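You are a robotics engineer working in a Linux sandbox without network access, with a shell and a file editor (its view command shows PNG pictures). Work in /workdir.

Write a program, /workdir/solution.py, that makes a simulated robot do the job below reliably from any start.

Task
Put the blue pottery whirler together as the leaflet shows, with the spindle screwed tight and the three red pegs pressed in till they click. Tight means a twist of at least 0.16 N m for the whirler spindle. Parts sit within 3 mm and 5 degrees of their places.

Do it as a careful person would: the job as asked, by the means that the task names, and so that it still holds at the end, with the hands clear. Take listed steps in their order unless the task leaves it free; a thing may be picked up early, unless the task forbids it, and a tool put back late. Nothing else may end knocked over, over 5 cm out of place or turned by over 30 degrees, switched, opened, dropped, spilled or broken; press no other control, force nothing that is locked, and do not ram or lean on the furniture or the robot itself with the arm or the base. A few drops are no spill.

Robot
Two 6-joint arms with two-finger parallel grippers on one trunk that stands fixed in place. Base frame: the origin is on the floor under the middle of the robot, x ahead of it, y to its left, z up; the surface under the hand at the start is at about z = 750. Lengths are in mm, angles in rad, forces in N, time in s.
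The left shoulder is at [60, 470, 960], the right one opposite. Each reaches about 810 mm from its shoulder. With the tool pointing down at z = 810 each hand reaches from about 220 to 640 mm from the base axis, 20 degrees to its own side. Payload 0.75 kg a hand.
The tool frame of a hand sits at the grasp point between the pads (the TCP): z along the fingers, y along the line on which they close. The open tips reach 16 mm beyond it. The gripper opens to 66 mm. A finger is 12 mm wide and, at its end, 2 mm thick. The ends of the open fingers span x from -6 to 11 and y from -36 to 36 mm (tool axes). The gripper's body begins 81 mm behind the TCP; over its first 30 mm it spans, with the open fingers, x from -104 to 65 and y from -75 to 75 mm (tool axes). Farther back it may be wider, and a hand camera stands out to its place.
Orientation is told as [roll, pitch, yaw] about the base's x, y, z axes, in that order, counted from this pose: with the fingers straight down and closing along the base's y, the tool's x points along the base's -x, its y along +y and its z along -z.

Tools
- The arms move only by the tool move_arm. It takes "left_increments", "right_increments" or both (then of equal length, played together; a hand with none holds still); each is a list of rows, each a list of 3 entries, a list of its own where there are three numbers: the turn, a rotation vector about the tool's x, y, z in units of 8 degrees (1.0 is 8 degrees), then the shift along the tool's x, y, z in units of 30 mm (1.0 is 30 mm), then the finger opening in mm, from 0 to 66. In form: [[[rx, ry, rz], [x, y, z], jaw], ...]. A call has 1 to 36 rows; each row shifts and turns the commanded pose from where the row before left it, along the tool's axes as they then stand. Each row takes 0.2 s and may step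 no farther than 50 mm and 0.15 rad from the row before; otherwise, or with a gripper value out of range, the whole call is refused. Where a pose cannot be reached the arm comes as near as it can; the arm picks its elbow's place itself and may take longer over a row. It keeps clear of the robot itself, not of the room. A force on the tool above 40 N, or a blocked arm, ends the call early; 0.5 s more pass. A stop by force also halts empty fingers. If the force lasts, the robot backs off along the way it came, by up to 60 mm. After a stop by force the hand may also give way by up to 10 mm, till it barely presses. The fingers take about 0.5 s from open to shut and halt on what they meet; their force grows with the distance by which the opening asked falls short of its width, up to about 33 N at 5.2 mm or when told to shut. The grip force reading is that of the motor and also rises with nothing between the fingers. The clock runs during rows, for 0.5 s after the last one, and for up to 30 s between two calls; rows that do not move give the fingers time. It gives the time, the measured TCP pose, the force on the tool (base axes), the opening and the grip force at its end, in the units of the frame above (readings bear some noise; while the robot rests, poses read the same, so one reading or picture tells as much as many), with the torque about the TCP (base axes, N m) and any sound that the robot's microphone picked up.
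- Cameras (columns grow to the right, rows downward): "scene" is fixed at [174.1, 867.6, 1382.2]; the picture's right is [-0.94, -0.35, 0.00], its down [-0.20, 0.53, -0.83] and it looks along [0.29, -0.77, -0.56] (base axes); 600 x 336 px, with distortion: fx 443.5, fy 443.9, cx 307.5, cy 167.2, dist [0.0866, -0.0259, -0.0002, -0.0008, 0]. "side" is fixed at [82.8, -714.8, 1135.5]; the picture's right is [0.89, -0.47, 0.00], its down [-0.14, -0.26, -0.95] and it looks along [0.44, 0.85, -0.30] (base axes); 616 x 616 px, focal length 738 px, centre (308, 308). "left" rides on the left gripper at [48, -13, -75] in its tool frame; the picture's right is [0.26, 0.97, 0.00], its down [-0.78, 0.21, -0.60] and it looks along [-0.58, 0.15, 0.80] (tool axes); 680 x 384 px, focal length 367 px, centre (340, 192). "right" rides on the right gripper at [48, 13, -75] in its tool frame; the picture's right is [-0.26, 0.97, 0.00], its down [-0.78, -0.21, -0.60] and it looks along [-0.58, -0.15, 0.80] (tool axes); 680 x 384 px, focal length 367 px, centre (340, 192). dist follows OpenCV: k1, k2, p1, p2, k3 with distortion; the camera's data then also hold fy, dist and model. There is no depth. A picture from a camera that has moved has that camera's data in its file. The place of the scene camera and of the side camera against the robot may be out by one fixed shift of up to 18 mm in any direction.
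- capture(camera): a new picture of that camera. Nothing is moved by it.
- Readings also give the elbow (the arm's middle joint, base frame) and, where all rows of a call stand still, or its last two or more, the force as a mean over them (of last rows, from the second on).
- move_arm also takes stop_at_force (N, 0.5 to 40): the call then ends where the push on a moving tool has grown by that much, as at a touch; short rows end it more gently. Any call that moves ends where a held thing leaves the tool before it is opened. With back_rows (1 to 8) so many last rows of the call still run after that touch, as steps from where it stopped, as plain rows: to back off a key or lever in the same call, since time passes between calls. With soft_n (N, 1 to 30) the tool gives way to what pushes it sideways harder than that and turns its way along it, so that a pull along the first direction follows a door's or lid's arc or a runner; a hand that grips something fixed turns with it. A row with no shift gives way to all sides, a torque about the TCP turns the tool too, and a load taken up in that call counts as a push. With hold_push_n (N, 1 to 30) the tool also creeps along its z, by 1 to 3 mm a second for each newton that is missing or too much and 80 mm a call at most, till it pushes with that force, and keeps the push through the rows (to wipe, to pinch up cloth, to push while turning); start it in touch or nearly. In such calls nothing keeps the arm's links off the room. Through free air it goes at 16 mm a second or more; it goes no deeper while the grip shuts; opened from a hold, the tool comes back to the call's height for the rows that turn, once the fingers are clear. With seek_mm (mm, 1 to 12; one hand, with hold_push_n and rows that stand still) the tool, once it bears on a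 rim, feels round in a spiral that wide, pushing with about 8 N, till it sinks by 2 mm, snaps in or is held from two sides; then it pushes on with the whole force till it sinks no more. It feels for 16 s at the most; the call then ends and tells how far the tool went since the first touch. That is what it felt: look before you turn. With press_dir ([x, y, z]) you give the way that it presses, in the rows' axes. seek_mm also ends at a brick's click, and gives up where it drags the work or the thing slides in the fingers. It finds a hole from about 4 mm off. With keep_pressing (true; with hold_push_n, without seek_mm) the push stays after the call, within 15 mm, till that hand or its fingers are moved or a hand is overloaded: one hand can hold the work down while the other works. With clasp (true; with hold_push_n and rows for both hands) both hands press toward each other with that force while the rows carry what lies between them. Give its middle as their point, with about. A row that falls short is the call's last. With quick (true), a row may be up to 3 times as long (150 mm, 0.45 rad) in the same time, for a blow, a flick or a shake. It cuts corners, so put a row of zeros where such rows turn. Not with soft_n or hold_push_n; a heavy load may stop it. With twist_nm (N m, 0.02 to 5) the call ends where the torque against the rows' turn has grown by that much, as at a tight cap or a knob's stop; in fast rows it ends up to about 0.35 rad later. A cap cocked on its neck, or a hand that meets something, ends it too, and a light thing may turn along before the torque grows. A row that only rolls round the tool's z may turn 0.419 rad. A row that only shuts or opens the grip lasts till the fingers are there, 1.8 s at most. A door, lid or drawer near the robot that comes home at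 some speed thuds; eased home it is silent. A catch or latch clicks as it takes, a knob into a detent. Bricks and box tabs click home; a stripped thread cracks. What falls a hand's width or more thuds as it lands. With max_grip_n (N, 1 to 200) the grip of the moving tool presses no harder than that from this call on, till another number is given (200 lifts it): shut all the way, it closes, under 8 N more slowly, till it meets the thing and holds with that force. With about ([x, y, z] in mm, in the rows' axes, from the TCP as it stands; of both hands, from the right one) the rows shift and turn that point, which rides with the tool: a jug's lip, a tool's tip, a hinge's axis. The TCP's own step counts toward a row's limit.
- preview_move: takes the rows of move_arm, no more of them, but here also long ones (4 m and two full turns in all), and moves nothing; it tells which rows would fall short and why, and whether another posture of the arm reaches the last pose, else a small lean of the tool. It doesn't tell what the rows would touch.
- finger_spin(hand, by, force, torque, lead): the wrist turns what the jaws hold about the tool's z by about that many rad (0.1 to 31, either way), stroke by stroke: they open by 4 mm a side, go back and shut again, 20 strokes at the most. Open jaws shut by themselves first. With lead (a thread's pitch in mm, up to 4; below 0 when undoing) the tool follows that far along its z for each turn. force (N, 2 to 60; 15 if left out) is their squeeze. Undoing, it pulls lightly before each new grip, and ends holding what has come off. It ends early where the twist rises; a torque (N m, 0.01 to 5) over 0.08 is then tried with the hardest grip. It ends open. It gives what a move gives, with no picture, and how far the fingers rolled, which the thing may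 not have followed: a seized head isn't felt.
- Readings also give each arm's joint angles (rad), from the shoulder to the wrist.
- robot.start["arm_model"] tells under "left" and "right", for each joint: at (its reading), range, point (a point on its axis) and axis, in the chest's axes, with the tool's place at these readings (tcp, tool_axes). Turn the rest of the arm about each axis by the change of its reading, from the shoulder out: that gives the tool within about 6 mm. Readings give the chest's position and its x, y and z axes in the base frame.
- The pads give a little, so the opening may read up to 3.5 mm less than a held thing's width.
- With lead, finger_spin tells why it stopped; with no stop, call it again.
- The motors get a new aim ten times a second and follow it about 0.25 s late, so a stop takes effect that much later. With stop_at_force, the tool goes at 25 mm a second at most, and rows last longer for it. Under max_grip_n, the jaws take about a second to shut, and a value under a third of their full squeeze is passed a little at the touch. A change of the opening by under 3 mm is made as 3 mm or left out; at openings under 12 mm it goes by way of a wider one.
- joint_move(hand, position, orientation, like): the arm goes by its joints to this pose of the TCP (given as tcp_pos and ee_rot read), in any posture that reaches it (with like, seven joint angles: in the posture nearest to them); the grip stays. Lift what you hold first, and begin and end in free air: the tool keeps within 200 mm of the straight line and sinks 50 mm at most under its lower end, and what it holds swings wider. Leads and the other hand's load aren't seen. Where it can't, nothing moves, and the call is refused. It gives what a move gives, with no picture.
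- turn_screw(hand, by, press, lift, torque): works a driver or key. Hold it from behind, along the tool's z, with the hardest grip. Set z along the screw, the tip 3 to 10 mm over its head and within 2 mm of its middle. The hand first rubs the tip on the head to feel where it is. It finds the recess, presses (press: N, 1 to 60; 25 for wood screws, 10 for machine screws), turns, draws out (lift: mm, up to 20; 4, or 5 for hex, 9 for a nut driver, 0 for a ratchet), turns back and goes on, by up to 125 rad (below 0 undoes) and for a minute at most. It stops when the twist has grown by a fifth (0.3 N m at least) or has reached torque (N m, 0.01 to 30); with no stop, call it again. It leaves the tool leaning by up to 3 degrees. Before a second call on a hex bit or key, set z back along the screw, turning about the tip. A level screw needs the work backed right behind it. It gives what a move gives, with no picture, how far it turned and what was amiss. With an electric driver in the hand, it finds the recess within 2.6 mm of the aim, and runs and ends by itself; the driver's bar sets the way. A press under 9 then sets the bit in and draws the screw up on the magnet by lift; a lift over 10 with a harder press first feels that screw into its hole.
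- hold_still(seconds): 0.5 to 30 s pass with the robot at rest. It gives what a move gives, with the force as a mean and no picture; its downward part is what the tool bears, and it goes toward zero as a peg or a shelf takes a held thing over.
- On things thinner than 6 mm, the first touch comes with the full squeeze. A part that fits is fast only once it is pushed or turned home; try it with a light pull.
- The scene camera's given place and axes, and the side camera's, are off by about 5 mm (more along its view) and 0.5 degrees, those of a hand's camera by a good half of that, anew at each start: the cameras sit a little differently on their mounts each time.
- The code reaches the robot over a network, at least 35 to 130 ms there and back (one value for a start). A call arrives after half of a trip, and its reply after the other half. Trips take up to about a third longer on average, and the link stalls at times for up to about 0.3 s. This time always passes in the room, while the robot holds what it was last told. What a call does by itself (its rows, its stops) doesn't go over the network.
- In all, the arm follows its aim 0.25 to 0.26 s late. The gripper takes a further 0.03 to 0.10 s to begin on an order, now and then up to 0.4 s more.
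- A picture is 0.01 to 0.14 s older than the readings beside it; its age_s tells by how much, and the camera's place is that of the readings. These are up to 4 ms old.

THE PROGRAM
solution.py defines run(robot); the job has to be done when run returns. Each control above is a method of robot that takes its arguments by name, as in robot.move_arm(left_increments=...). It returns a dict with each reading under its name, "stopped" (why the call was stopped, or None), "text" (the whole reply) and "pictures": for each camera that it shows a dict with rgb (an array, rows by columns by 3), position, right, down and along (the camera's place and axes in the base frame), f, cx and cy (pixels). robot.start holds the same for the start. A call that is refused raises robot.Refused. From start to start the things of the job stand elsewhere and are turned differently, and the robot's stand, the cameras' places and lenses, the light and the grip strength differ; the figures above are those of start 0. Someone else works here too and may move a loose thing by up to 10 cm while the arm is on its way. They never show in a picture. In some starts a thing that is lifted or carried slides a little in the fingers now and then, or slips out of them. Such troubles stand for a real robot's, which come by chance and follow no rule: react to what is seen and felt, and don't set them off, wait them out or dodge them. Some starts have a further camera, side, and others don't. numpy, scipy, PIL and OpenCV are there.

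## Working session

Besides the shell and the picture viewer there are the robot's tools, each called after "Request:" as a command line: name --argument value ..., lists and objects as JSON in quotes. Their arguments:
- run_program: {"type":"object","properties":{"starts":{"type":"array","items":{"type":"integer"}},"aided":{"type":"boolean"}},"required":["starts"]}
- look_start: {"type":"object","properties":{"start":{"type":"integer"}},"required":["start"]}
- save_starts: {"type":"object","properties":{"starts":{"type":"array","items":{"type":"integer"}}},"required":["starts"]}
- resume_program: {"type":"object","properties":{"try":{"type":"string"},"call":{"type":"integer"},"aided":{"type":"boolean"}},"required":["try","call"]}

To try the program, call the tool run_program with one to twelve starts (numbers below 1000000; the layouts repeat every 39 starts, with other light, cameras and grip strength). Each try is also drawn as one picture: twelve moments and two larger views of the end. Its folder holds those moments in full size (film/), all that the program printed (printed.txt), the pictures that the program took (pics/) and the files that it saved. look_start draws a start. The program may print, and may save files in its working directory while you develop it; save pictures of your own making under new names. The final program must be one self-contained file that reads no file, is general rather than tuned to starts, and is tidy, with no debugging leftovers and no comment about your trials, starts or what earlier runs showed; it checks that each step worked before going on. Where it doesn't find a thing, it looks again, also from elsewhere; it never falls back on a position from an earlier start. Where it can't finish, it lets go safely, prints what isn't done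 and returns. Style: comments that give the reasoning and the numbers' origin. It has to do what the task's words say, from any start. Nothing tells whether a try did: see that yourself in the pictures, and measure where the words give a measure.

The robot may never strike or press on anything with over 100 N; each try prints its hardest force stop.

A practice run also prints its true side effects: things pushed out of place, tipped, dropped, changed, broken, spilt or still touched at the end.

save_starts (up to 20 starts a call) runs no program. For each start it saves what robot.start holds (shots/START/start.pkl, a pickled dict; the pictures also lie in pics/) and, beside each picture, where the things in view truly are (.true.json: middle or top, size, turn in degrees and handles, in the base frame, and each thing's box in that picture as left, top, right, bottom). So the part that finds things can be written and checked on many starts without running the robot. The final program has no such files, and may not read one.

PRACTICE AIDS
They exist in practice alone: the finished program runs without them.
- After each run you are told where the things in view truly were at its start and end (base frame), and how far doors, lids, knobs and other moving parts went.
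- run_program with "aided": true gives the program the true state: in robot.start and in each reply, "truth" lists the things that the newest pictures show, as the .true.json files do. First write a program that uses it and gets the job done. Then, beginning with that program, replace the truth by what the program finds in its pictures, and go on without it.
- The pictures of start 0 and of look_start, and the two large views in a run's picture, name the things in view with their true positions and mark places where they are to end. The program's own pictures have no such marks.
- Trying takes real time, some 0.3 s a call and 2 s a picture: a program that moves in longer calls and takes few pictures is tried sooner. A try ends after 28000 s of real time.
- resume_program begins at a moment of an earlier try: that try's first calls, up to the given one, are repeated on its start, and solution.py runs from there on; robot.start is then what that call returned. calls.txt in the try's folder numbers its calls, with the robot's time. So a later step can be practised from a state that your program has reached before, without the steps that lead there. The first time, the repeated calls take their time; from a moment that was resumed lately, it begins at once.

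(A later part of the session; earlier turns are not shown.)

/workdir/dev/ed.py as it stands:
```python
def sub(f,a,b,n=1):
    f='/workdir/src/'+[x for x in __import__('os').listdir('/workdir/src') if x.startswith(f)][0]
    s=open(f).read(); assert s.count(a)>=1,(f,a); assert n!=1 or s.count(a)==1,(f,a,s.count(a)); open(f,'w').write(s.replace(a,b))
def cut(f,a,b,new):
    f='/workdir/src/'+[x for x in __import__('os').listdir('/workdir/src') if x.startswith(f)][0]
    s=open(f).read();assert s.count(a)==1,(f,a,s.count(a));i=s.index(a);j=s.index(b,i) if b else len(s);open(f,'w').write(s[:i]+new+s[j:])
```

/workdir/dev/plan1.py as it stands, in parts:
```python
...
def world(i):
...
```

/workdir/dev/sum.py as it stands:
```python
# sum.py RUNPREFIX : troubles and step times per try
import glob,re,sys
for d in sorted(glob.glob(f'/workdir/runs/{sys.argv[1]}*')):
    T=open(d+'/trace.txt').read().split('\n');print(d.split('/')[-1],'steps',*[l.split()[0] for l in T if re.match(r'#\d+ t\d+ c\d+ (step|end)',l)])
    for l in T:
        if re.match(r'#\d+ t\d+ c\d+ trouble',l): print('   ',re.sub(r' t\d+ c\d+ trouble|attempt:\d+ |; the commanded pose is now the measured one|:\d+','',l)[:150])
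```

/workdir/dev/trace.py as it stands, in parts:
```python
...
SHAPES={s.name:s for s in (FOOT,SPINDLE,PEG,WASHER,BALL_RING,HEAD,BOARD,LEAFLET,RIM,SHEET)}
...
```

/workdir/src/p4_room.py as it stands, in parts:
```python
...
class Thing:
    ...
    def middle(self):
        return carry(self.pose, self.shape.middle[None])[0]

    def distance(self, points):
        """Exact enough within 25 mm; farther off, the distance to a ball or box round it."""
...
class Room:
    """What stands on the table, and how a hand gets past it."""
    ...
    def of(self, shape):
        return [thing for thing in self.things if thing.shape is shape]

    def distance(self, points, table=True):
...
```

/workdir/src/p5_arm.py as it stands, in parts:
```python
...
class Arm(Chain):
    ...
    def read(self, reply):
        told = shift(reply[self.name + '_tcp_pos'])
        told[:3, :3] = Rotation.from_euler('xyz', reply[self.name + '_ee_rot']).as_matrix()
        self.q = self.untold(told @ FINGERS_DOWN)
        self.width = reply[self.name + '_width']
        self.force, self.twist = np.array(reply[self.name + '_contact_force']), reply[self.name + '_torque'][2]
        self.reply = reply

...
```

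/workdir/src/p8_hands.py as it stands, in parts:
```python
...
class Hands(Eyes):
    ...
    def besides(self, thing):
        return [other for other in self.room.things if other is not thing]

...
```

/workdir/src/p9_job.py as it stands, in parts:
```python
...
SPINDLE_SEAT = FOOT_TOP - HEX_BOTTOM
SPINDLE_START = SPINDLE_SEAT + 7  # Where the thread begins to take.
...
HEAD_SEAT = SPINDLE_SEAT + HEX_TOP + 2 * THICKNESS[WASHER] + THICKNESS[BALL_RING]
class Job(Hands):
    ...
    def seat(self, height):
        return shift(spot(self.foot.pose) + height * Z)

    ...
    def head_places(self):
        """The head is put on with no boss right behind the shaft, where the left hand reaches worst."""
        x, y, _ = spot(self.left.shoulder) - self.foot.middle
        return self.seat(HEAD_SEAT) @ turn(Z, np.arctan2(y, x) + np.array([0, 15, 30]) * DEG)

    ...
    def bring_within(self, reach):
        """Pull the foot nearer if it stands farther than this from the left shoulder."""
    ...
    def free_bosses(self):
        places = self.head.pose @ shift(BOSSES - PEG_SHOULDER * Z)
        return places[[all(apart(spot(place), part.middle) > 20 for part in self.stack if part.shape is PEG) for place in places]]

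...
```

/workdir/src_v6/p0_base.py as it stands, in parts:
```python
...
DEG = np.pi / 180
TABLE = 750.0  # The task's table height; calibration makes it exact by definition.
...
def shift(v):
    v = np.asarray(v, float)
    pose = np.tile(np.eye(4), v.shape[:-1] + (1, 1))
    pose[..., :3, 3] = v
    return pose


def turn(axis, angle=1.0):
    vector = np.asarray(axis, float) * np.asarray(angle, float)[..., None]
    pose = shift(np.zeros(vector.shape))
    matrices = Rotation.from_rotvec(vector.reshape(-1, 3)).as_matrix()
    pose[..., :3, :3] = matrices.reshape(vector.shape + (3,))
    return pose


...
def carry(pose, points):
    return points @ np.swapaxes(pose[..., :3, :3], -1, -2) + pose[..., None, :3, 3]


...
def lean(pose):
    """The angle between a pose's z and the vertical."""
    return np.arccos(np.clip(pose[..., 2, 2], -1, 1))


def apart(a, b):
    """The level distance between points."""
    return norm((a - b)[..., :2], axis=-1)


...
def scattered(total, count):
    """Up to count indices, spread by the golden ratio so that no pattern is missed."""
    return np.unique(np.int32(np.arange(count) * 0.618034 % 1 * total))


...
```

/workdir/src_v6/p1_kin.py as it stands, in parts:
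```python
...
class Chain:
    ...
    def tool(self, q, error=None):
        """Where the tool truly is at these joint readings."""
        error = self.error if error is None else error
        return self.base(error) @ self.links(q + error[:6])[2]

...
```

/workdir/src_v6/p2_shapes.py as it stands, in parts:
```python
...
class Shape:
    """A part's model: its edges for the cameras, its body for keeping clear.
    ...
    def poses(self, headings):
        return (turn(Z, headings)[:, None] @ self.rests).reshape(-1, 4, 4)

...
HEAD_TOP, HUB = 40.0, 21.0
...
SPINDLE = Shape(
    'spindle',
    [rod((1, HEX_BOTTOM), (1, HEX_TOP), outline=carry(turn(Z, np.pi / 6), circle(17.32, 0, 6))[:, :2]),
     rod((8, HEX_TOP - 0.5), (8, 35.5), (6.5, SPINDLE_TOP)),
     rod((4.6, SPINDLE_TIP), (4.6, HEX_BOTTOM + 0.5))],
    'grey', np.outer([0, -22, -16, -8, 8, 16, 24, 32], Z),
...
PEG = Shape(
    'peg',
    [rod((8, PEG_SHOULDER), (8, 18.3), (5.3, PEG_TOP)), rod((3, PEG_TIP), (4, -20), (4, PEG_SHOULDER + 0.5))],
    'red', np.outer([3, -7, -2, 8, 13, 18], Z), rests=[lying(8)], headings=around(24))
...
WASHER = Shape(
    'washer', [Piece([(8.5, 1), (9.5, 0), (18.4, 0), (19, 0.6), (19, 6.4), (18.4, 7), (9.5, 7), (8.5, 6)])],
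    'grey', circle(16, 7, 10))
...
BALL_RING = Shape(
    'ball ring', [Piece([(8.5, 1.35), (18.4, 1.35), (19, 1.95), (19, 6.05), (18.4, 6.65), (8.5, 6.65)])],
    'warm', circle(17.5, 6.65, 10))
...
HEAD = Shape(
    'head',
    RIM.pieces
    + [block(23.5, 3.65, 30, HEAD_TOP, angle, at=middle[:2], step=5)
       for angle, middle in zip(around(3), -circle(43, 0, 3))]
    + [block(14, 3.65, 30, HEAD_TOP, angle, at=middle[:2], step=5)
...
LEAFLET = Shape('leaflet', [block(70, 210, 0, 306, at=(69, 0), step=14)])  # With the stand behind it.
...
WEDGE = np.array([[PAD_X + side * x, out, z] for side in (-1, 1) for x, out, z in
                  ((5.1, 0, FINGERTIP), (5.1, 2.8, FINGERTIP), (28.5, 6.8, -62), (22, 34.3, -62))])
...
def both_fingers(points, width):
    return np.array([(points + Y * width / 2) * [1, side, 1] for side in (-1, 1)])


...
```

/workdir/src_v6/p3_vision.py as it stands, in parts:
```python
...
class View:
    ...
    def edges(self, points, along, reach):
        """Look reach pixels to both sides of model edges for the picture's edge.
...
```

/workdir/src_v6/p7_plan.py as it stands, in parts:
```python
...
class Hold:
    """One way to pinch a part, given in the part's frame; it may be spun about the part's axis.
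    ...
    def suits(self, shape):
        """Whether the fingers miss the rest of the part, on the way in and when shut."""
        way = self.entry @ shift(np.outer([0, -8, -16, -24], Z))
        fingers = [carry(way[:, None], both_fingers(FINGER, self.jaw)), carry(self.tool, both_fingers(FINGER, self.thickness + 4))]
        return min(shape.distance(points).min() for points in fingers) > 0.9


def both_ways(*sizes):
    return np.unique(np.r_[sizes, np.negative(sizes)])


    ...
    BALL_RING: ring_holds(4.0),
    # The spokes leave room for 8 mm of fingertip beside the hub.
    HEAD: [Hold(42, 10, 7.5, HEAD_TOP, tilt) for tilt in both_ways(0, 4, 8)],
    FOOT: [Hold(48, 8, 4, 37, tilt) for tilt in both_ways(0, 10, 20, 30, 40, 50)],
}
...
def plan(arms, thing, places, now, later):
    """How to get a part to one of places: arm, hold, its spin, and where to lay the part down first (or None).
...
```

View /workdir/runs/043_start130/film.png

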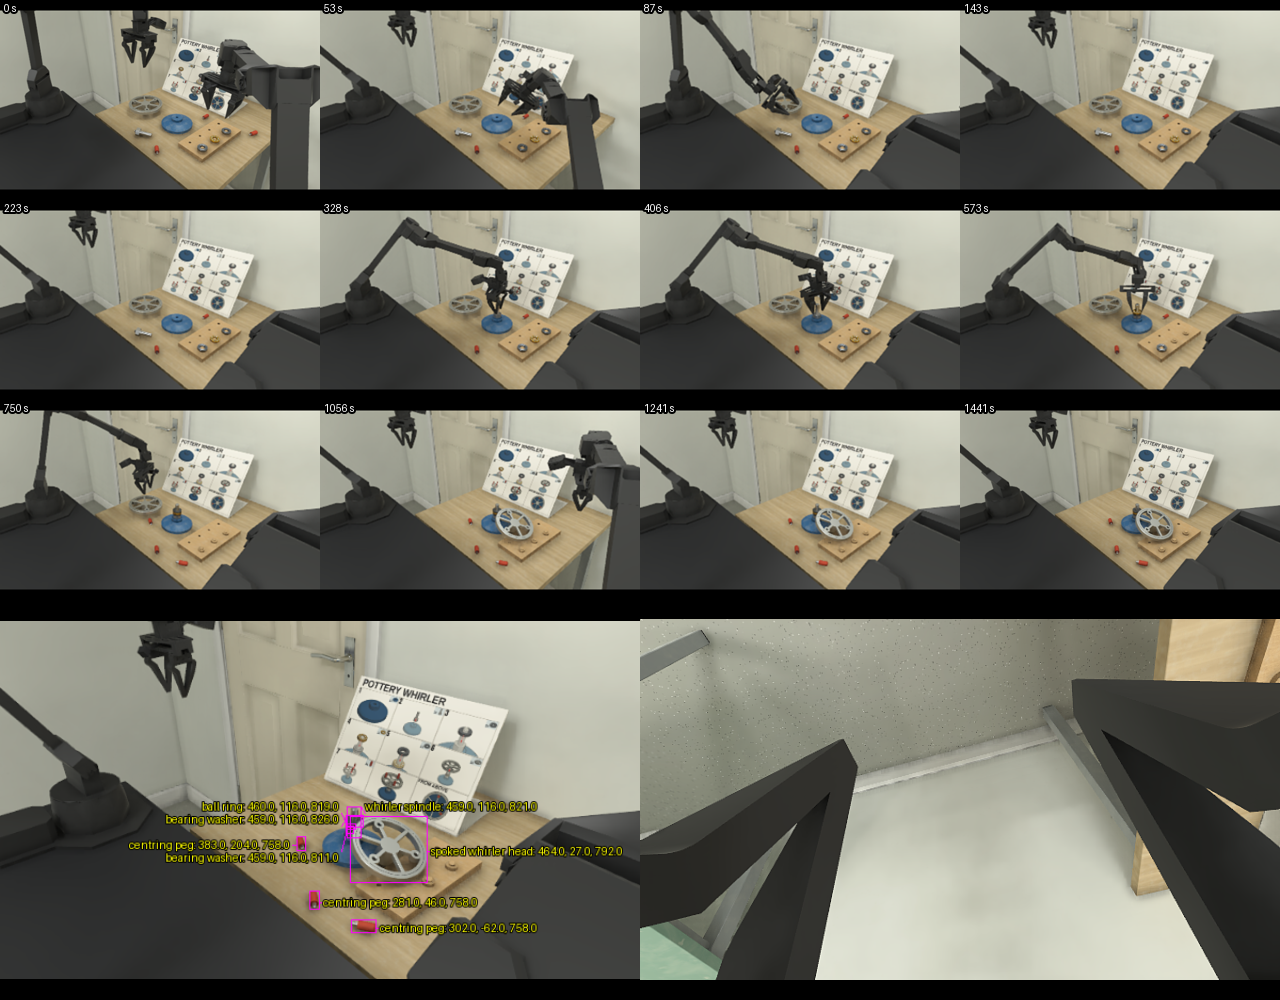

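```bash
cd /workdir && grep -n "step" runs/043_start130/trace.txt | cut -c1-60; awk '/ step /{c++} c>=5' runs/043_start130/trace.txt | grep -v "search\|fallen" | cut -c1-230 | head -120
```

```text
42:#62 t233 c98 step <<run_path>.Job object at 0x7fb09659a51
87:#164 t474 c108 step <<run_path>.Job object at 0x7fb09659a
117:#206 t530 c114 step <<run_path>.Job object at 0x7fb09659
144:#238 t580 c120 step <<run_path>.Job object at 0x7fb09659
166:#264 t621 c127 step <<run_path>.Job object at 0x7fb09659
#264 t621 c127 step <<run_path>.Job object at 0x7fb09659a510>
#264 t621 c140 plan <peg [ 641.26 -150.94  758.  ] z[ 0.96 -0.27  0.  ]> 6.04 right H(w42 jaw54 h0 tilt29 c0.5) P[0. 0. 0.]z[0. 0. 1.] P[302.36 -63.14 758.  ]z[ 0.5  -0.87  0.  ]
#267 t642 c140 before <peg [ 641.26 -150.94  758.  ] z[ 0.96 -0.27  0.  ]> [peg [ 641.47 -150.16  756.87] z[ 0.97 -0.26 -0.  ] m0.83 v1.00 t0.95]
#269 t644 c140 near [-0.21  0.52  0.57]
#271 t646 c140 at [-0.69  0.11 -0.67] [4.2 2.4 0.4]
#272 t648 c140 gripped 41.00 [-0.98 -0.59 -1.24] [-1.7 -0.9 -0.2]
#273 t649 c140 lifted 41.00 [-0.5 -0.6 -4.4] [ 6.96 24.37 14.64 -3.47  0.52 -2.77]
#277 t666 c140 lower [ 0.72  2.25 10.45] [1.1 2.  2.2] 41.00 right
#278 t667 c140 lower [0.93 1.96 4.15] [1.  1.4 2.3] 41.00 right
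#279 t667 c140 lower [ 0.62  1.1  -1.8 ] [-2.2 -4.   4.9] 41.00 right
#280 t669 c140 released [ 0.31  1.05 -0.51]
#282 t672 c147 plan <peg [302.97 -62.04 758.  ] z[ 0.5  -0.87  0.  ]> 1.81 right H(w16 jaw30 h5 tilt-46 c0.0) P[0. 0. 0.]z[0. 0. 1.] None
#282 t672 c157 plan <peg [598.61  59.57 758.  ] z[1.   0.02 0.  ]> 7.86 left H(w16 jaw30 h5 tilt-120 c1.2) P[0. 0. 0.]z[0. 0. 1.] P[386.36 202.86 758.  ]z[0.5  0.87 0.  ]
#285 t701 c157 before <peg [598.61  59.57 758.  ] z[1.   0.02 0.  ]> [peg [599.34  63.25 757.97] z[1.   0.04 0.01] m0.86 v1.00 t0.92]
#288 t705 c157 near [ 0.24 -0.18  0.15]
#291 t708 c157 at [-0.77  0.87 -1.3 ] [ 0.3 -1.5  2. ]
#292 t710 c157 gripped 14.60 [0.89 0.06 1.4 ] [-0.3 -0.5  1.2]
#293 t711 c157 lifted 14.60 [ 0.7 -0.1 -3.8] [-0.44 21.5   0.57  4.59  7.88 -5.87]
#296 t720 c158 lower [ 0.9  -1.29  9.07] [1.3 0.5 3.2] 14.60 left
#297 t720 c158 lower [ 1.36 -1.62  2.92] [ 0.6 -1.2  2.3] 14.60 left
#298 t721 c158 lower [ 0.61  0.51 -0.1 ] [-6.3  7.5  8.1] 14.60 left
#299 t723 c158 released [ 1.01 -2.   -1.82]
#301 t726 c166 plan <peg [386.96 203.37 758.  ] z[0.5  0.87 0.  ]> 1.83 left H(w16 jaw30 h5 tilt-42 c0.0) P[0. 0. 0.]z[0. 0. 1.] None
#301 t726 c173 plan <peg [285.87  46.46 758.  ] z[0.62 0.79 0.  ]> 3.84 left H(w16 jaw44 h5 tilt-46 c1.8) P[0. 0. 0.]z[0. 0. 1.] None
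#301 t726 c174 plan <head [443.22 301.35 750.  ] z[0. 0. 1.]> 0.01 left H(w42 jaw62 h40 tilt-4 c0.0) P[0. 0. 0.]z[0. 0. 1.] None
#303 t750 c174 before <head [443.22 301.35 750.  ] z[0. 0. 1.]> [head [442.11 301.69 749.22] z[-0. -0.  1.] m0.73 v0.71 t0.98]
#306 t753 c174 near [ 0.44 -0.26 -0.38]
#307 t755 c174 at [0.89 0.52 0.55] [ 2.2 -1.5  3.2]
#308 t757 c174 gripped 41.30 [1.21 0.15 0.85] [1.6 0.6 5.1]
#309 t759 c174 TEXT ['stopped in row 5 (left hand): the held thing left the tool; the commanded pose is now the measured one'] []
#309 t759 c174 trouble stopped in row 5 (left hand): the held thing left the tool; the commanded pose is now the measured one attempt:2326 slip_on:2002 fetch:1896 take:1656 line:1605 go:983
#318 t770 c178 plan <head [438.32 300.87 750.  ] z[0. 0. 1.]> 0.01 left H(w42 jaw62 h40 tilt-4 c0.0) P[0. 0. 0.]z[0. 0. 1.] None
#320 t777 c179 before <head [438.32 300.87 750.  ] z[0. 0. 1.]> [head [438.49 300.46 749.29] z[-0. -0.  1.] m0.74 v0.71 t0.90]
#322 t780 c179 near [-0.15  0.45  0.08]
#326 t784 c179 at [-1.01 -0.88 -1.33] [-4.6  2.  -1.1]
#327 t785 c179 gripped 41.30 [-1.02 -0.62 -1.55] [-4.6  2.4 -0.6]
#328 t787 c179 lifted 41.30 [ 0.   0.7 -9.7] [-1.64 18.59 12.74 -0.08 -2.46 -2.85]
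#330 t791 c180 whirler <foot [464.73 113.85 750.49] z[0. 0. 1.]> [foot [464.53 114.46 749.6 ] z[0. 0. 1.] m0.91 v0.27 t0.94]
#330 t791 c181 load <head [-0.21  0.   49.95] z[ 0.07  0.   -1.  ]> P[ 0.27  0.13 49.9 ]z[ 0.06 -0.01 -1.  ] [head [462.62 -39.28 842.15] z[-0.26  0.2   0.94] m0.68 v0.50 t0.88]
#331 t796 c181 TEXT ['stopped in row 7 (left hand): the held thing left the tool; the commanded pose is now the measured one'] []
#331 t796 c181 trouble stopped in row 7 (left hand): the held thing left the tool; the commanded pose is now the measured one attempt:2326 slip_on:2004 insert:1914 travel:1077 go:983
#347 t836 c236 plan <head [467.12  32.05 771.5 ] z[ 0.03 -0.37  0.93]> inf left H(w42 jaw62 h40 tilt8 c0.0) P[0. 0. 0.]z[0. 0. 1.] None
#347 t836 c236 trouble the head cannot be gripped as it seems to lie attempt:2326 slip_on:2002 fetch:1895 plan:1588
#360 t896 c292 plan <head [467.99  31.6  771.61] z[ 0.04 -0.36  0.93]> inf left H(w42 jaw62 h40 tilt8 c0.0) P[0. 0. 0.]z[0. 0. 1.] None
#360 t896 c292 trouble the head cannot be gripped as it seems to lie attempt:2326 slip_on:2002 fetch:1895 plan:1588
#373 t962 c345 plan <head [467.27  31.24 771.75] z[ 0.02 -0.36  0.93]> inf left H(w42 jaw62 h40 tilt8 c0.0) P[0. 0. 0.]z[0. 0. 1.] None
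#373 t962 c345 trouble the head cannot be gripped as it seems to lie attempt:2326 slip_on:2002 fetch:1895 plan:1588
#385 t1025 c403 plan <head [467.39  31.32 771.37] z[ 0.04 -0.36  0.93]> inf left H(w42 jaw62 h40 tilt8 c0.0) P[0. 0. 0.]z[0. 0. 1.] None
#385 t1025 c403 trouble the head cannot be gripped as it seems to lie attempt:2326 slip_on:2002 fetch:1895 plan:1588
#398 t1082 c456 plan <head [467.48  31.77 771.14] z[ 0.04 -0.36  0.93]> inf left H(w42 jaw62 h40 tilt8 c0.0) P[0. 0. 0.]z[0. 0. 1.] None
#398 t1082 c456 trouble the head cannot be gripped as it seems to lie attempt:2326 slip_on:2002 fetch:1895 plan:1588
#411 t1144 c516 plan <head [467.03  31.52 772.12] z[ 0.03 -0.36  0.93]> inf left H(w42 jaw62 h40 tilt8 c0.0) P[0. 0. 0.]z[0. 0. 1.] None
#411 t1144 c516 trouble the head cannot be gripped as it seems to lie attempt:2326 slip_on:2002 fetch:1895 plan:1588
#423 t1205 c574 plan <head [468.19  32.38 772.59] z[ 0.04 -0.36  0.93]> inf left H(w42 jaw62 h40 tilt8 c0.0) P[0. 0. 0.]z[0. 0. 1.] None
#423 t1205 c574 trouble the head cannot be gripped as it seems to lie attempt:2326 slip_on:2002 fetch:1895 plan:1588
#437 t1277 c624 plan <head [468.25  32.05 772.13] z[ 0.04 -0.36  0.93]> inf left H(w42 jaw62 h40 tilt8 c0.0) P[0. 0. 0.]z[0. 0. 1.] None
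#437 t1277 c624 trouble the head cannot be gripped as it seems to lie attempt:2326 slip_on:2002 fetch:1895 plan:1588
#451 t1341 c665 plan <head [467.35  31.99 771.16] z[ 0.02 -0.36  0.93]> inf left H(w42 jaw62 h40 tilt8 c0.0) P[0. 0. 0.]z[0. 0. 1.] None
#451 t1341 c665 trouble the head cannot be gripped as it seems to lie attempt:2326 slip_on:2002 fetch:1895 plan:1588
#463 t1404 c720 plan <head [467.4   31.34 771.7 ] z[ 0.03 -0.36  0.93]> inf left H(w42 jaw62 h40 tilt8 c0.0) P[0. 0. 0.]z[0. 0. 1.] None
#463 t1404 c720 trouble the head cannot be gripped as it seems to lie attempt:2326 slip_on:2002 fetch:1895 plan:1588
#463 t1404 c720 crash Lost('the trouble does not end') run:2374 assemble:2351 finish:2336 attempt:2332
#468 t1441 c721 end
```

```bash
cd /workdir && cat dev/dry.py; cat dev/e19.py; cat dev/refind.py; ls runs/043_start130
```

```text
# dry run of the job's planning on layouts from truth: dry.py seed layouts...
exec(open('/workdir/dev/plan1.py').read().replace('Hands.__new__(Hands)','Dry.__new__(Dry)'))
out=[];last=[]
TRACE=lambda *a:last.append(a)
class Dry(Job):
    def travel(s,arm,goal):
        for mover,target in ((arm.other,PARKED),(arm,goal)):
            if np.abs(mover.q-target).max()>.001:
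                if s.room.route(mover,target) is None: out.append('NOWAY');pickle.dump((mover.name,mover.q,target,mover.error,mover.width,mover.load and (mover.load.shape.name,mover.load.pose),[(t.shape.name,t.pose) for t in s.room.things]),open(f'/tmp/noway_{seed}_{i}_{len(out)}.pkl','wb'))
                mover.q=target.copy()
    def grasp(s,arm,thing,hold,spin):
        arm.width=66.;s.travel(arm,arm.solve(thing.pose@spin@hold.entry@LAST_LOOK))
        p=[l for l in last if l[0] in('plan','drag')][-1]
        out.append(f"{thing.shape.name[:2]}{arm.name[0].upper()}{p[2]:.1f}"+(f'(w{hold.thickness:.0f}j{hold.jaw:.0f})' if hold.cost>.45 else ''))
        arm.q=arm.solve(thing.pose@spin@hold.entry);s.room.things.remove(thing)
        arm.load,arm.hold,arm.width=Thing(thing.shape,inv(spin@hold.tool)),hold,hold.thickness;arm.load.part=thing;arm.bare_sag=0
    def line(s,arm,goal,*a,**k): arm.q=arm.solve(goal)
    def lower(s,arm,place,low,*a): arm.q=arm.solve(place@inv(arm.load.pose));return 0
    def lay_down(s,arm,rests): Job.lay_down(s,arm,rests);out[-1]+='>'+'b'*int(spot(rests[0])[2]>772)
    def look_at_whirler(s,*a): pass
    def put(s,arm,places,entry):
        place=s.best_put(arm,places);s.travel(arm,arm.solve(shift((entry+22)*Z)@place@inv(arm.load.pose)));s.lower(arm,place,0)
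        s.stack.append(arm.load.part);s.let_go(arm,place)
seed=int(sys.argv[1])
for i in map(int,sys.argv[2:]):
    e=world(i);e.stack=[];e.head=None;e.astray=[];e.left.other,e.right.other=e.right,e.left;e.room.unknown=25;rng=np.random.default_rng(seed*100+i)
    for a in e.arms:
        a.grip=lambda *x:0;a.bend=lambda *x:0;a.force=0;a.sag=0;type(a).pose=property(lambda a:a.tool(a.q))
        if seed: a.error=rng.normal(size=18)*ERROR_SIZES*.7;a.error[12:14]=rng.normal(size=2)*5
    out=[];t0=time.time();f0=e.foot.middle.copy();r=e.room
    try:
        e.bring_within(556);out.append(f'[{apart(f0,e.foot.middle):.0f}]')
        sp=r.of(SPINDLE)[0];pl=e.seat(SPINDLE_START)[None];e.put(e.fetch(sp,pl),pl,2)
        W=r.of(WASHER)
        for p in (W[0],r.of(BALL_RING)[0],W[1],r.of(HEAD)[0]):
            if p.shape is HEAD: e.ready_pegs()
            h=e.next_height();pl=e.head_places() if p.shape is HEAD else e.seat(h)[None];e.put(e.fetch(p,pl),pl,SHAFT_TOP-h)
        e.head=p
        for peg in sorted(r.of(PEG),key=lambda p:p.middle[1]): e.put(e.fetch(peg,e.free_bosses()),e.free_bosses(),11)
    except Trouble as x:
        p=[l for l in last if l[0] in('plan','drag')][-1];out.append(f'FAIL {x} {p[1].middle[:2].round() if p[0]=="plan" else p[1]}')
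    print(i,f'{time.time()-t0:.0f}s',' '.join(out),flush=True)
# deliberate drops
STATE="/workdir/runs/021_start7/state_331.pkl";N=8;SEED=1;WHAT=None
def run(robot):
    robot=Counted(robot);e=restore(STATE,robot);e.astray=[];rng=np.random.default_rng(SEED);r=e.room
    for k in range(N):
      try:
        if e.head: part=[p for p in r.of(PEG) if p not in e.stack];part=part[k%len(part)];places=e.free_bosses;entry=PEG_SHOULDER-PEG_TIP
        elif not e.stack:
            e.bring_within(556);part=r.of(SPINDLE)[0];places=lambda:e.seat(SPINDLE_START)[None];entry=2
        else:
            part=[p for p in r.of(BALL_RING)+r.of(WASHER) if p not in e.stack] if WHAT is None else r.of(HEAD);part=part[k%len(part)];ht=e.next_height();places=lambda:e.seat(ht)[None];entry=SHAFT_TOP-ht
        def go():
            arm=e.fetch(part,places());place=e.best_put(arm,places())
            off=np.r_[rng.normal(size=2)*rng.choice([6,25,50]),entry+rng.uniform(15,60)]
            e.travel(arm,arm.solve(shift(off)@place@inv(arm.load.pose)));return arm
        arm=e.attempt(go);TRACE('DROP',arm.pose@arm.load.pose);arm.grip(arm.hold.jaw+6);arm.grip(0,5)
        e.attempt(e.recover)
        T=[t for t in robot.capture(camera='scene').get('truth',[]) if part.shape.name.split()[-1] in t['name']]
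        T=min(T,key=lambda t:norm(t['centre']-part.middle)) if T else {}
        TRACE('FOUND',part.middle,part.pose[:3,2],T.get('centre'),T.get('tilt'))
      except Lost as x:
        TRACE('FOUND LOST',x,[(t['centre'],t.get('tilt')) for t in robot.capture(camera='scene').get('truth',[]) if part.shape.name.split()[-1] in t['name']]);e.astray=[]
        if not [p for p in r.of(part.shape) if p not in e.stack]: break
      except Exception as x: print('CRASH',repr(x),where());break
    save_log()
# refind.py RUN shape n0 n1 ... : look_for on the recorded looks between calls
exec(open('/workdir/dev/tv.py').read())
import os
run=sys.argv[1];shape=SHAPES[sys.argv[2]];ns=sorted(int(f[:-4]) for f in os.listdir(f'/workdir/runs/{run}/looks') if f.endswith('pkl'))
def TRACE(t,*a): print('   ',t,*[f'{spot(x.pose)} {x.pose[:3,2]} m{x.match:.2f}' for x in a[:2] if isinstance(x,Fit)])
for spec in sys.argv[3:]:
    a,b,x,y=map(int,spec.split(','));V=[look(run,n) for n in ns if a<n<=b];e=Job.__new__(Job);e.room=Room(V[0].things);it=iter(V)
    e.explore=lambda *a:next(it)
    try: p,_=e.look_for(shape,[0],np.array([x,y,760.]),fallen=True);print(spec,spot(p),p[:3,2])
    except StopIteration: print(spec,'needs more views')
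calls.txt
film
film.png
log.pkl
looks
pics
printed.txt
solution.py
state_164.pkl
state_206.pkl
state_238.pkl
state_264.pkl
state_62.pkl
trace.txt
```

```bash
cd /workdir && cat dev/plan1.py; cat dev/tv.py; cat > /tmp/h1.py <<'E'
exec(open('/workdir/dev/plan1.py').read())
for depth in (3,4,4.5,5,6,7.5):
    ok=[]
    for t in range(0,50,4):
        h=Hold(42,10,depth,HEAD_TOP,t)
        ok.append([int(h.suits(HEAD)),int(Hold(42,10,depth,HEAD_TOP,-t).suits(HEAD))])
    print(depth,[f'{t}:{a}{b}' for t,(a,b) in zip(range(0,50,4),ok)])
E
OMP_NUM_THREADS=1 python3 /tmp/h1.py
```

```text
# offline planning over the layouts, from truth
exec(open('/workdir/dev/tv.py').read())
TRACE=lambda *a:0
def world(i):
    e=Hands.__new__(Hands);e.room=Room(unknown=0);e.chance=np.random.default_rng(0)
    e.left,e.right=e.arms=Fake('left'),Fake('right')
    for a in e.arms: a.q=PARKED.copy();a.load=None;a.jaw=66
    T=truth(f'start{i}');seen=set()
    ft=[t for t in T if 'foot' in t['name']][0]['centre']
    for t in T:
        n=t['name'].split()[-1];c=np.array(t['centre']);yaw=t['yaw']*DEG
        if (n,tuple(c)) in seen: continue
        seen.add((n,tuple(c)))
        if n=='foot': e.foot=th=Thing(FOOT,shift([*c[:2],750]))
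        elif n=='head': th=Thing(HEAD,shift([*c[:2],750])@turn(Z,yaw))
        elif n=='board': th=Thing(BOARD,shift([*c[:2],750])@turn(Z,yaw+np.pi/2))
        elif n in('washer','ring'): th=Thing(WASHER if n=='washer' else BALL_RING,shift([*c[:2],776]))
        elif n in('peg','spindle'): th=Thing(PEG if n=='peg' else SPINDLE,shift(c)@turn(Z,yaw+(np.pi if n=='peg' else -np.pi/2))@turn(Y,t['tilt']*DEG))
        elif n=='leaflet': th=Thing(LEAFLET,shift([c[0]-92,c[1],750])@turn(Z,yaw+np.pi/2)@LEANING)
        e.room.things.append(th)
    if not e.room.of(LEAFLET): e.room.things.append(Thing(LEAFLET,shift([ft[0]+195,ft[1],750])@LEANING))
    return e
# offline helpers: load library, posed views of run 004
import glob,pickle,time,json,sys
exec(''.join(open(f).read() for f in sorted(glob.glob('/workdir/src/p?_*.py'))))
np.set_printoptions(precision=2,suppress=True,linewidth=220)
class Fake(Chain):
    width=66.;load=None
    def __init__(s,n): Chain.__init__(s,n);s.name=n
def draw(view,items,scale=1):
    im=view.rgb[...,::-1].copy();im[view.free==0]=im[view.free==0]//2+[60,0,0]
    im=cv2.resize(im,None,fx=scale,fy=scale,interpolation=cv2.INTER_CUBIC)
    for shape,pose,txt in items:
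        uv=(view.project(carry(pose,shape.seen(pose,view.eye)[0]))+.5)*scale-.5
        for u in np.clip(uv,-99,9999): cv2.circle(im,(int(u[0]*4),int(u[1]*4)),2,(0,255,0),-1,cv2.LINE_AA,2)
        c=np.clip(uv.mean(0),-99,9999);cv2.putText(im,txt,(int(c[0])-20,int(c[1])-15),0,0.45,(255,0,255),1)
    return im
def sheet(ims,cols,out='/tmp/a.png',scale=1):
    ims=list(ims)
    while len(ims)%cols: ims.append(ims[0]*0)
    cv2.imwrite(out,cv2.resize(np.vstack([np.hstack(ims[i:i+cols]) for i in range(0,len(ims),cols)]),None,fx=scale,fy=scale,interpolation=cv2.INTER_AREA))
def run_pics(run,hands=('left','right')):
    out=[]
    for f in sorted(glob.glob(f'/workdir/runs/{run}/pics/*.json')):
        h=f[:-5].split('_')[-1]
        if h in hands:
            p=json.load(open(f));p=p.get('camera',p) if 'position' not in p else p
            p={k:np.array(v) if isinstance(v,list) else v for k,v in p.items()};p['rgb']=cv2.imread(f[:-4]+'png')[...,::-1].copy();p['file']=f
            out.append((h,p))
    return out
def load(run):
    d=pickle.load(open(f'/workdir/runs/{run}/views.pkl','rb'));A={}
    for n,err,w in zip(('left','right'),d['err'],d['wood']): A[n]=Fake(n);A[n].error=err;A[n].wood=w
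    V=[]
    for n,q,width,png in d['views']:
        a=A[n];a.width=width;c=a.told(q)@a.mount
        V.append(View(dict(right=c[:3,0],down=c[:3,1],along=c[:3,2],position=c[:3,3],rgb=cv2.imdecode(png,1),f=367.4,cx=340,cy=192),a))
    for a in A.values(): a.wood=np.median(np.hstack([v.wood() for v in V if v.arm is a]),1)
    return A,V,d['foot']
def truth(run):
    i=int(run.split('start')[1])%39;T={}
    for f in glob.glob(f'/workdir/shots/{i}/pics/*.true.json'):
        for x in json.load(open(f))['things']: T[(x['name'],tuple(x['centre']))]=x
    return list(T.values())
RUNS=['008_start0','009_start7','009_start13','009_start24','009_start27']
SHAPES={s.name:s for s in (FOOT,SPINDLE,PEG,WASHER,BALL_RING,HEAD,BOARD,LEAFLET,RIM,SHEET)}
def look(run,n):
    d=pickle.load(open(f'/workdir/runs/{run}/looks/{n}.pkl','rb'));a=Fake(d['arm']);a.error=d['err'];a.wood=d['wood'];a.width=d['width']
    a.load=d['load'] and Thing(SHAPES[d['load'][0]],d['load'][1]);a.hold=type('H',(),dict(pad=d['pad']))
    c=a.told(d['q'])@a.mount
    v=View(dict(right=c[:3,0],down=c[:3,1],along=c[:3,2],position=c[:3,3],rgb=cv2.imread(f'/workdir/runs/{run}/looks/{n}.png')[...,::-1].copy(),f=d['focal'],cx=d['centre'][0]+.5,cy=d['centre'][1]+.5),a)
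    v.things=[Thing(SHAPES[n],p) for n,p in d['things']];return v
def state(path):
    class U(pickle.Unpickler):
        def persistent_load(s,p): return SHAPES[p[1]] if p[0]=='shape' else None if p[0]=='robot' else globals()[p[1]]
    return U(open(path,'rb')).load()
TRACE=lambda *a:0
3 ['0:11', '4:11', '8:11', '12:11', '16:11', '20:11', '24:11', '28:11', '32:11', '36:00', '40:00', '44:00', '48:00']
4 ['0:11', '4:11', '8:11', '12:11', '16:11', '20:11', '24:11', '28:00', '32:00', '36:00', '40:00', '44:00', '48:00']
4.5 ['0:11', '4:11', '8:11', '12:11', '16:11', '20:11', '24:11', '28:00', '32:00', '36:00', '40:00', '44:00', '48:00']
5 ['0:11', '4:11', '8:11', '12:11', '16:11', '20:11', '24:00', '28:00', '32:00', '36:00', '40:00', '44:00', '48:00']
6 ['0:11', '4:11', '8:11', '12:11', '16:11', '20:11', '24:11', '28:11', '32:00', '36:00', '40:00', '44:00', '48:00']
7.5 ['0:11', '4:11', '8:11', '12:11', '16:11', '20:11', '24:11', '28:00', '32:00', '36:00', '40:00', '44:00', '48:00']
```

```bash
cd /workdir && cat > /tmp/h1.py <<'E'
exec(open('/workdir/dev/plan1.py').read())
tips, roots = WEDGE[[0, 1, 4, 5]], WEDGE[[2, 3, 6, 7]]
rings = tips + (roots - tips) * (np.arange(0,30,.25) / 78)[:, None, None]
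D=np.concatenate([rings[:,:2]*(1-s)+rings[:,2:]*s for s in np.linspace(0,1,21)],1).reshape(-1,3)
SP=Shape('s',HEAD.pieces[2:])
for depth in (3,4,5,6,7.5):
    r=[]
    for t in range(0,44,4):
        h=Hold(42,10,depth,HEAD_TOP,t)
        r.append('%5.1f/%4.1f'%(SP.distance(carry(h.tool,both_fingers(D,42))).min(),SP.distance(carry(h.tool,both_fingers(D,62))).min()))
    print(depth,*r)
E
OMP_NUM_THREADS=1 python3 /tmp/h1.py
```

```text
3   1.5/ 5.6   1.3/ 5.2   1.2/ 4.9   1.0/ 4.5   0.8/ 4.1   0.6/ 3.7   0.3/ 3.3   0.2/ 2.9  -0.1/ 2.5  -0.4/ 2.0  -0.7/ 1.4
4   1.3/ 5.4   1.2/ 5.1   1.0/ 4.7   0.8/ 4.3   0.7/ 4.0   0.4/ 3.5   0.2/ 3.2  -0.0/ 2.8  -0.3/ 2.3  -0.6/ 1.8  -0.9/ 1.3
5   1.1/ 5.2   1.0/ 4.9   0.8/ 4.5   0.7/ 4.1   0.5/ 3.8   0.3/ 3.4   0.1/ 3.0  -0.2/ 2.6  -0.5/ 2.1  -0.8/ 1.7  -1.1/ 1.1
6   1.0/ 5.1   0.8/ 4.7   0.7/ 4.4   0.5/ 4.0   0.3/ 3.6   0.1/ 3.3  -0.1/ 2.8  -0.4/ 2.4  -0.7/ 2.0  -0.9/ 1.5  -1.3/ 0.9
7.5   0.7/ 4.8   0.6/ 4.4   0.4/ 4.1   0.3/ 3.7   0.1/ 3.4  -0.2/ 3.0  -0.4/ 2.6  -0.7/ 2.1  -0.9/ 1.7  -1.2/ 1.2  -1.6/ 0.7
```

```bash
cd /workdir && python3 - <<'E'
exec(open('dev/ed.py').read())
sub('p7',"""    # The spokes leave room for 8 mm of fingertip beside the hub.
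    HEAD: [Hold(42, 10, 7.5, HEAD_TOP, tilt) for tilt in both_ways(0, 4, 8)],
""","""    # The spokes leave room for 8 mm of fingertip beside the hub, and for less of a tilted one.
    HEAD: [Hold(42, 10, 7.5, HEAD_TOP, tilt) for tilt in both_ways(0, 4, 8)]
    + [Hold(42, 10, 6, HEAD_TOP, tilt, cost=1.5) for tilt in both_ways(15, 22, 28)],
""")
E
cat > dev/mc.py <<'E'
# mc.py shape seed layouts... : can a part be gripped wherever it may fall?
src=open('/workdir/dev/dry.py').read();exec(src[:src.index('seed=int')])
from scipy.optimize import minimize
shape=SHAPES[sys.argv[1].replace('_',' ')];seed=int(sys.argv[2])
def settle(room,xy,rng):
    P=shape.edges[scattered(len(shape.edges),500),0];near=[t for t in room.things if apart(t.middle,np.r_[xy,0])<t.shape.radius+shape.radius and t.shape is not LEAFLET]
    Q=np.concatenate([carry(t.pose,t.shape.edges[::2,0]) for t in near]+[np.zeros((1,3))]);R=Room(near)
    base=shape.poses(np.array([rng.uniform(0,7)]))[0];base[:3,3]=0;base=base@shift(-shape.middle)
    def pose(v): return shift(np.r_[xy,v[0]])@turn(np.r_[v[1:]/shape.radius,0])@base
    def f(v):
        p=pose(v);w=carry(p,P);d=np.r_[np.minimum(R.distance(w,table=False),w[:,2]-TABLE),shape.distance(carry(inv(p),Q))]
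        return v[0]+3*np.maximum(-d,0).max()+.02*(np.minimum(d,0)**2).sum()
    z=900
    while f(np.array([z-1.,0,0]))<z-.9 and z>750: z-=2
    v=np.array([z,0,0.])
    for _ in range(2): v=minimize(f,v,method='Nelder-Mead',options=dict(initial_simplex=v+np.r_[[[0,0,0]],np.eye(3)*[-6,8,8]],maxfev=150,xatol=.2,fatol=.05)).x
    return pose(v)
bad=tot=0
for i in map(int,sys.argv[3:]):
    e=world(i);e.stack=[];e.head=None;e.astray=[];e.left.other,e.right.other=e.right,e.left;e.room.unknown=25;rng=np.random.default_rng(seed*100+i)
    for a in e.arms:
        a.grip=lambda *x:0;a.bend=lambda *x:0;a.force=0;a.sag=0;type(a).pose=property(lambda a:a.tool(a.q))
    r=e.room;e.bring_within(556);W=r.of(WASHER)
    order=[(r.of(SPINDLE)[0],SPINDLE_SEAT),(W[0],58),(r.of(BALL_RING)[0],65),(W[1],73),(r.of(HEAD)[0],HEAD_SEAT),(r.of(PEG)[0],0)]
    for part,h in order:
        if part.shape is shape: break
        part.pose=e.seat(h);e.stack.append(part)
        if part.shape is HEAD: part.pose=e.head_places()[1];e.head=part
    places=e.head_places() if shape is HEAD else e.free_bosses() if shape is PEG else e.seat(SPINDLE_START if shape is SPINDLE else h)[None]
    res=[]
    for k in range(6):
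        ang=k*np.pi/3+rng.uniform(0,1);rad=rng.uniform(*{HEAD:(50,150),PEG:(78,150),SPINDLE:(75,130)}.get(shape,(45,130)));xy=e.foot.middle[:2]+rad*np.array([np.cos(ang),np.sin(ang)])
        part.pose=settle(Room(e.besides(part)),xy,rng);tot+=1
        try: arm,hold,spin,rest=plan(e.arms,part,places,e.besides(part),e.besides(part));s=f'{arm.name[0]}{last[-1][2]:.0f}'+'>'*(rest is not None)
        except Missing: s='XXX';bad+=1
        res.append(f'[{ang/DEG:.0f},{rad:.0f},z{part.middle[2]-750:.0f},{lean(part.pose)/DEG:.0f}° {s}]')
    print(i,*res,flush=True)
print(bad,'of',tot)
E
export OMP_NUM_THREADS=1; (timeout 550 python3 dev/mc.py head 1 13 0 1 2 3 4 5 6 7 8 > /tmp/m1.txt 2>&1 &) ; timeout 550 python3 dev/mc.py head 1 9 10 11 12 14 15 16 17 18 19 > /tmp/m2.txt 2>&1; sleep 20; cat /tmp/m1.txt /tmp/m2.txt
```

```text
13 [4,65,z46,40° XXX] [95,96,z23,11° l0] [148,67,z45,39° l2] [221,99,z22,13° l0] [256,65,z59,35° l3] [342,132,z34,20° l2]
0 [48,110,z20,1° l0] [62,147,z20,0° l0] [165,141,z31,21° l0] [191,148,z20,0° l0] [276,108,z20,1° l2] [331,150,z20,0° l3]
1 [54,86,z30,27° l1] [94,79,z36,31° l1] [170,86,z33,29° l0] [193,131,z20,0° l0] [267,53,z60,13° l2] [333,89,z28,25° r4]
2 [9,109,z20,1° l1] [77,118,z20,0° l0] [171,106,z20,1° l0] [194,61,z49,43° l1] [285,104,z20,2° l2] [357,142,z20,0° l2]
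3 [18,72,z38,34° l2] [109,136,z20,0° l0] [137,116,z20,1° l0] [205,98,z22,11° l0] [265,146,z33,20° l1] [306,75,z38,32° XXX]
4 [48,119,z20,0° l0] [67,88,z29,26° l0] [162,91,z27,24° l0] [227,57,z65,7° l0] [283,133,z20,0° l2] [328,87,z31,27° XXX]
5 [37,149,z34,23° l2] [89,90,z28,25° l0] [171,104,z20,1° l0] [196,106,z20,1° l0] [251,76,z45,38° l1] [329,96,z29,26° r3]
6 [56,54,z52,45° l1] [87,146,z20,0° l0] [139,69,z44,38° l2] [183,114,z33,11° l0] [296,65,z52,45° r4] [303,121,z20,0° l2]
9 [31,134,z20,0° l0] [79,110,z20,1° l0] [129,100,z21,10° l0] [237,148,z20,0° l0] [278,71,z42,36° r2] [346,146,z20,0° l2]
10 [53,101,z22,9° l0] [89,74,z38,32° l1] [124,120,z20,0° l0] [206,102,z22,9° l0] [244,114,z20,0° l0] [337,94,z38,32° XXX]
11 [9,67,z46,39° l3] [98,127,z20,0° l0] [166,147,z20,0° l0] [191,84,z35,30° l1] [245,92,z33,29° l1] [354,81,z44,27° XXX]
12 [7,134,z20,0° l2] [61,58,z68,4° l0] [167,76,z37,32° l1] [221,55,z63,10° l0] [295,129,z20,0° l2] [329,69,z43,36° XXX]
14 [42,64,z44,38° XXX] [100,111,z20,1° l0] [145,101,z22,9° l0] [186,66,z43,38° l1] [272,67,z41,36° r3>] [357,133,z26,20° l3]
15 [40,110,z20,1° l0] [107,50,z53,47° l1] [156,91,z26,23° l0] [205,65,z44,38° l1] [266,63,z59,36° r3] [339,113,z20,0° l2]
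16 [10,138,z24,20° l3] [114,101,z22,10° l0] [137,105,z20,1° l0] [209,82,z36,31° l1] [295,144,z36,21° l1] [316,145,z20,0° l3]
17 [50,66,z43,38° l1] [81,101,z22,11° l0] [160,89,z28,25° l0] [212,136,z20,0° l0] [240,138,z35,16° l2] [348,116,z20,0° l2]
18 [53,144,z20,0° l0] [72,103,z21,4° l0] [159,143,z30,27° l1] [230,57,z67,5° l0] [279,93,z22,19° l3] [335,100,z22,12° l2]
19 [55,123,z20,0° l0] [68,126,z20,0° l0] [152,52,z64,43° l1] [236,64,z58,38° l1] [251,117,z33,18° l3] [321,63,z50,43° XXX]
5 of 60
```

```bash
cd /workdir && export OMP_NUM_THREADS=1; (timeout 560 python3 dev/mc.py washer 1 13 0 1 2 3 4 5 6 7 8 > /tmp/m1.txt 2>&1 &) ; timeout 560 python3 dev/mc.py peg 1 9 10 11 12 14 15 16 17 18 19 > /tmp/m2.txt 2>&1; cat /tmp/m1.txt /tmp/m2.txt
```

```text
13 [4,58,z24,20° l3] [95,84,z11,25° l0] [148,59,z24,21° l2] [221,87,z3,0° l1] [256,58,z24,20° l3] [342,115,z10,23° l1]
0 [48,96,z4,0° l1] [62,128,z4,180° XXX] [165,122,z4,0° l1] [191,128,z4,0° l1] [276,94,z4,0° l2] [331,130,z4,0° l2]
1 [54,76,z14,36° l1] [94,70,z16,45° l2] [170,76,z13,35° l0] [193,113,z4,0° l1] [267,48,z28,14° l3] [333,78,z13,33° l4]
2 [9,95,z4,0° l2] [77,103,z4,0° l1] [171,93,z4,0° l1] [194,54,z26,18° l2] [285,91,z4,0° l2] [357,123,z4,0° l2]
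3 [18,64,z21,40° l3] [109,118,z44,0° l0] [137,101,z4,0° l1] [205,86,z10,22° l0] [265,127,z4,0° l2] [306,67,z19,42° r3]
4 [48,104,z4,0° l1] [67,77,z13,34° l0] [162,80,z12,30° l0] [227,51,z27,18° l2] [283,115,z11,27° l2] [328,76,z14,35° l5]
5 [37,129,z19,4° l0] [89,79,z13,32° l0] [171,91,z4,0° l1] [196,92,z4,0° l1] [251,68,z18,43° r3] [329,84,z14,38° r3]
6 [56,48,z27,13° l2] [87,127,z44,1° l3] [139,61,z23,35° l3] [183,99,z4,0° l1] [296,58,z24,20° l3] [303,106,z4,0° l2]
7 [37,86,z10,22° l0] [102,87,z3,0° l1] [144,129,z4,0° l1] [227,64,z21,39° l2] [242,54,z26,19° l2] [356,69,z17,47° l4]
8 [49,99,z3,180° XXX] [80,65,z20,41° l2] [147,121,z4,0° l1] [215,90,z4,0° l1] [263,55,z25,19° l3] [311,74,z14,37° l4]
2 of 60
2° XXX] [311,85,z35,30° XXX]
6 of 60
9 [31,139,z8,90° l6>] [79,121,z8,90° l2] [129,114,z8,90° l6>] [237,149,z8,90° r3] [278,93,z8,90° r2] [346,147,z8,90° r19>]
10 [53,115,z8,90° l6>] [89,95,z8,90° l5>] [124,129,z8,90° l2] [206,116,z8,90° l5>] [244,124,z8,90° l5] [337,110,z8,90° XXX]
11 [9,90,z8,90° XXX] [98,133,z8,90° l2] [166,148,z8,90° l2] [191,102,z8,90° l5>] [245,108,z23,116° l6] [354,100,z8,90° XXX]
12 [7,139,z8,90° XXX] [61,84,z127,79° l2] [167,97,z8,90° l3] [221,82,z128,87° r4] [295,135,z8,90° r10>] [329,92,z8,90° XXX]
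14 [42,88,z8,90° l6>] [100,122,z8,90° l5>] [145,115,z8,90° l5>] [186,90,z8,90° l2] [272,90,z8,90° r7>] [357,138,z8,90° XXX]
15 [40,121,z8,90° l5>] [107,78,z128,91° l3] [156,108,z10,79° XXX] [205,89,z8,90° l8>] [266,87,z8,90° XXX] [339,123,z8,90° XXX]
16 [10,141,z8,90° XXX] [114,115,z8,90° l6>] [137,117,z8,90° l3] [209,101,z8,90° l6>] [295,146,z7,88° XXX] [316,146,z8,90° r3]
```

```bash
cd /workdir && for r in 034 036 037 038 039 040 041 042 043; do python3 dev/sum.py $r; done | grep -v "cannot be gripped" | cut -c1-170 | grep -B1 "^    " | grep -v "^--"
```

```text
034_start4 steps #47 #157 #186 #219 #273 #355 #387 #421 #476 #480
    #237 the fingers are held up on their way to the washer slip_on fetch take grasp
034_start6 steps #45 #203 #272 #303 #326 #417 #473 #512 #566 #571
    #220 the washer has slipped slip_on fetch take check_grip
    #337 the peg is not between the fingers ready_pegs relay take grasp
    #385 the fingers are held up on their way to the head slip_on fetch take grasp
    #420 the peg seems to lie the other way round press_in fetch take grasp
036_start14 steps #48 #161 #191 #230 #265 #329 #361 #396 #439 #443
    #295 stopped in row 4 (left hand): the held thing left the tool slip_on fetch take line go
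036_start15 steps #54 #188 #220 #259 #291 #322 #388 #557 #596 #600
    #67 the spindle does not lie in the fingers as it should mount_spindle stand_spindle insert see_load
    #335 the peg is not between the fingers press_in fetch take grasp
    #419 the peg is not where it was press_in
    #496 the peg is not where it was press_in
036_start8 steps #116 #266 #303 #337 #375 #402 #445 #487 #528 #532
    #490 the peg seems to lie the other way round press_in fetch take grasp
036_start9 steps #52 #214 #245 #275 #303 #329 #369 #432 #470 #475
    #83 no way to put the spindle down mount_spindle stand_spindle insert best_put
    #371 the peg seems to lie the other way round press_in fetch take grasp
037_start19 steps #49 #160 #188 #217 #251 #318 #349 #389 #422 #426
    #279 stopped in row 6 (left hand): the held thing left the tool slip_on insert look_at_whirler go_to_best travel go
038_start20 steps #48 #172 #199 #233 #268 #353 #384 #415 #445 #449
    #278 the fingers are held up on their way to the peg ready_pegs relay take grasp
    #296 the fingers are held up on their way to the peg ready_pegs relay take grasp
038_start23 steps #49 #152 #183 #218 #253 #342 #394 #422 #459 #463
    #302 stopped in row 4 (left hand): the held thing left the tool slip_on fetch take line go
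039_start24 steps #62 #233 #262 #296 #321 #368 #414 #447 #483 #487
    #71 stopped in row 4 (right hand): the held thing left the tool mount_spindle stand_spindle fetch take line go
039_start25 steps #44 #189 #228 #253 #275 #300 #341 #376 #429 #433
    #56 the spindle does not lie in the fingers as it should mount_spindle stand_spindle insert see_load
    #70 the spindle is not where it was mount_spindle stand_spindle fetch take grasp
    #86 stopped in row 4 (left hand): the held thing left the tool mount_spindle stand_spindle fetch take line go
039_start26 steps #46 #206 #246 #277 #300 #342 #376 #406 #438 #442
    #302 the peg seems to lie the other way round ready_pegs relay take grasp
039_start27 steps #46 #166 #198 #229 #258 #315 #343 #415 #445 #449
    #373 the peg stands beside its hole press_in press
040_start30 steps #52 #159 #209 #238 #271 #361 #390 #421 #484 #489
    #288 the peg is not between the fingers ready_pegs relay take grasp
041_start32 steps #57 #194 #224 #253 #282 #353 #393 #423 #505 #510
    #316 stopped in row 5 (left hand): the held thing left the tool slip_on insert look_at_whirler go_to_best travel go
    #434 stopped in row 4 (left hand): the held thing left the tool press_in insert look_at_whirler go_to_best travel go
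    #445 the peg is not where it was press_in fetch take grasp
041_start35 steps #45 #318 #352 #387 #423 #519 #550 #579 #611 #615
    #59 no way to put the spindle down mount_spindle stand_spindle insert best_put
    #71 the spindle is not where it was mount_spindle stand_spindle fetch take grasp
    #79 the spindle is not where it was mount_spindle stand_spindle fetch take grasp
    #107 stopped in row 3 (right hand): the held thing left the tool mount_spindle stand_spindle insert look_at_whirler go_to_best travel go
    #188 the spindle does not go into its place mount_spindle stand_spindle insert
042_start36 steps #45 #172 #214 #250 #297 #374 #412 #477 #509 #513
    #261 stopped in row 1 (left hand): the held thing left the tool slip_on insert look_at_whirler go_to_best travel go
    #426 no way to put the peg down press_in insert best_put
042_start37 steps #48 #180 #214 #247 #279 #336 #370 #423 #455 #459
    #380 the fingers are held up on their way to the peg press_in fetch take grasp
042_start38 steps #47 #291 #326 #356 #387 #456 #491 #525 #552 #556
    #106 the spindle is not where it was mount_spindle stand_spindle fetch take grasp
    #124 the spindle is not where it was mount_spindle stand_spindle fetch take grasp
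    #147 stopped in row 15 (right hand): the held thing left the tool mount_spindle stand_spindle insert look_at_whirler go_to_best travel go
    #389 the peg is not where it was ready_pegs relay take grasp
043_start118 steps #45 #210 #238 #270 #297 #336 #373 #404 #438 #443
    #48 the peg seems to lie the other way round mount_spindle bring_within clear_way relay take grasp
    #59 the peg seems to lie the other way round mount_spindle bring_within clear_way relay take grasp
043_start130 steps #62 #164 #206 #238 #264 #468
    #309 stopped in row 5 (left hand): the held thing left the tool slip_on fetch take line go
    #331 stopped in row 7 (left hand): the held thing left the tool slip_on insert travel go
043_start138 steps #47 #191 #219 #286 #314 #349 #382 #412 #447 #451
    #226 the ball ring has slipped slip_on fetch take check_grip
    #246 the ball ring is not between the fingers slip_on fetch take grasp
```

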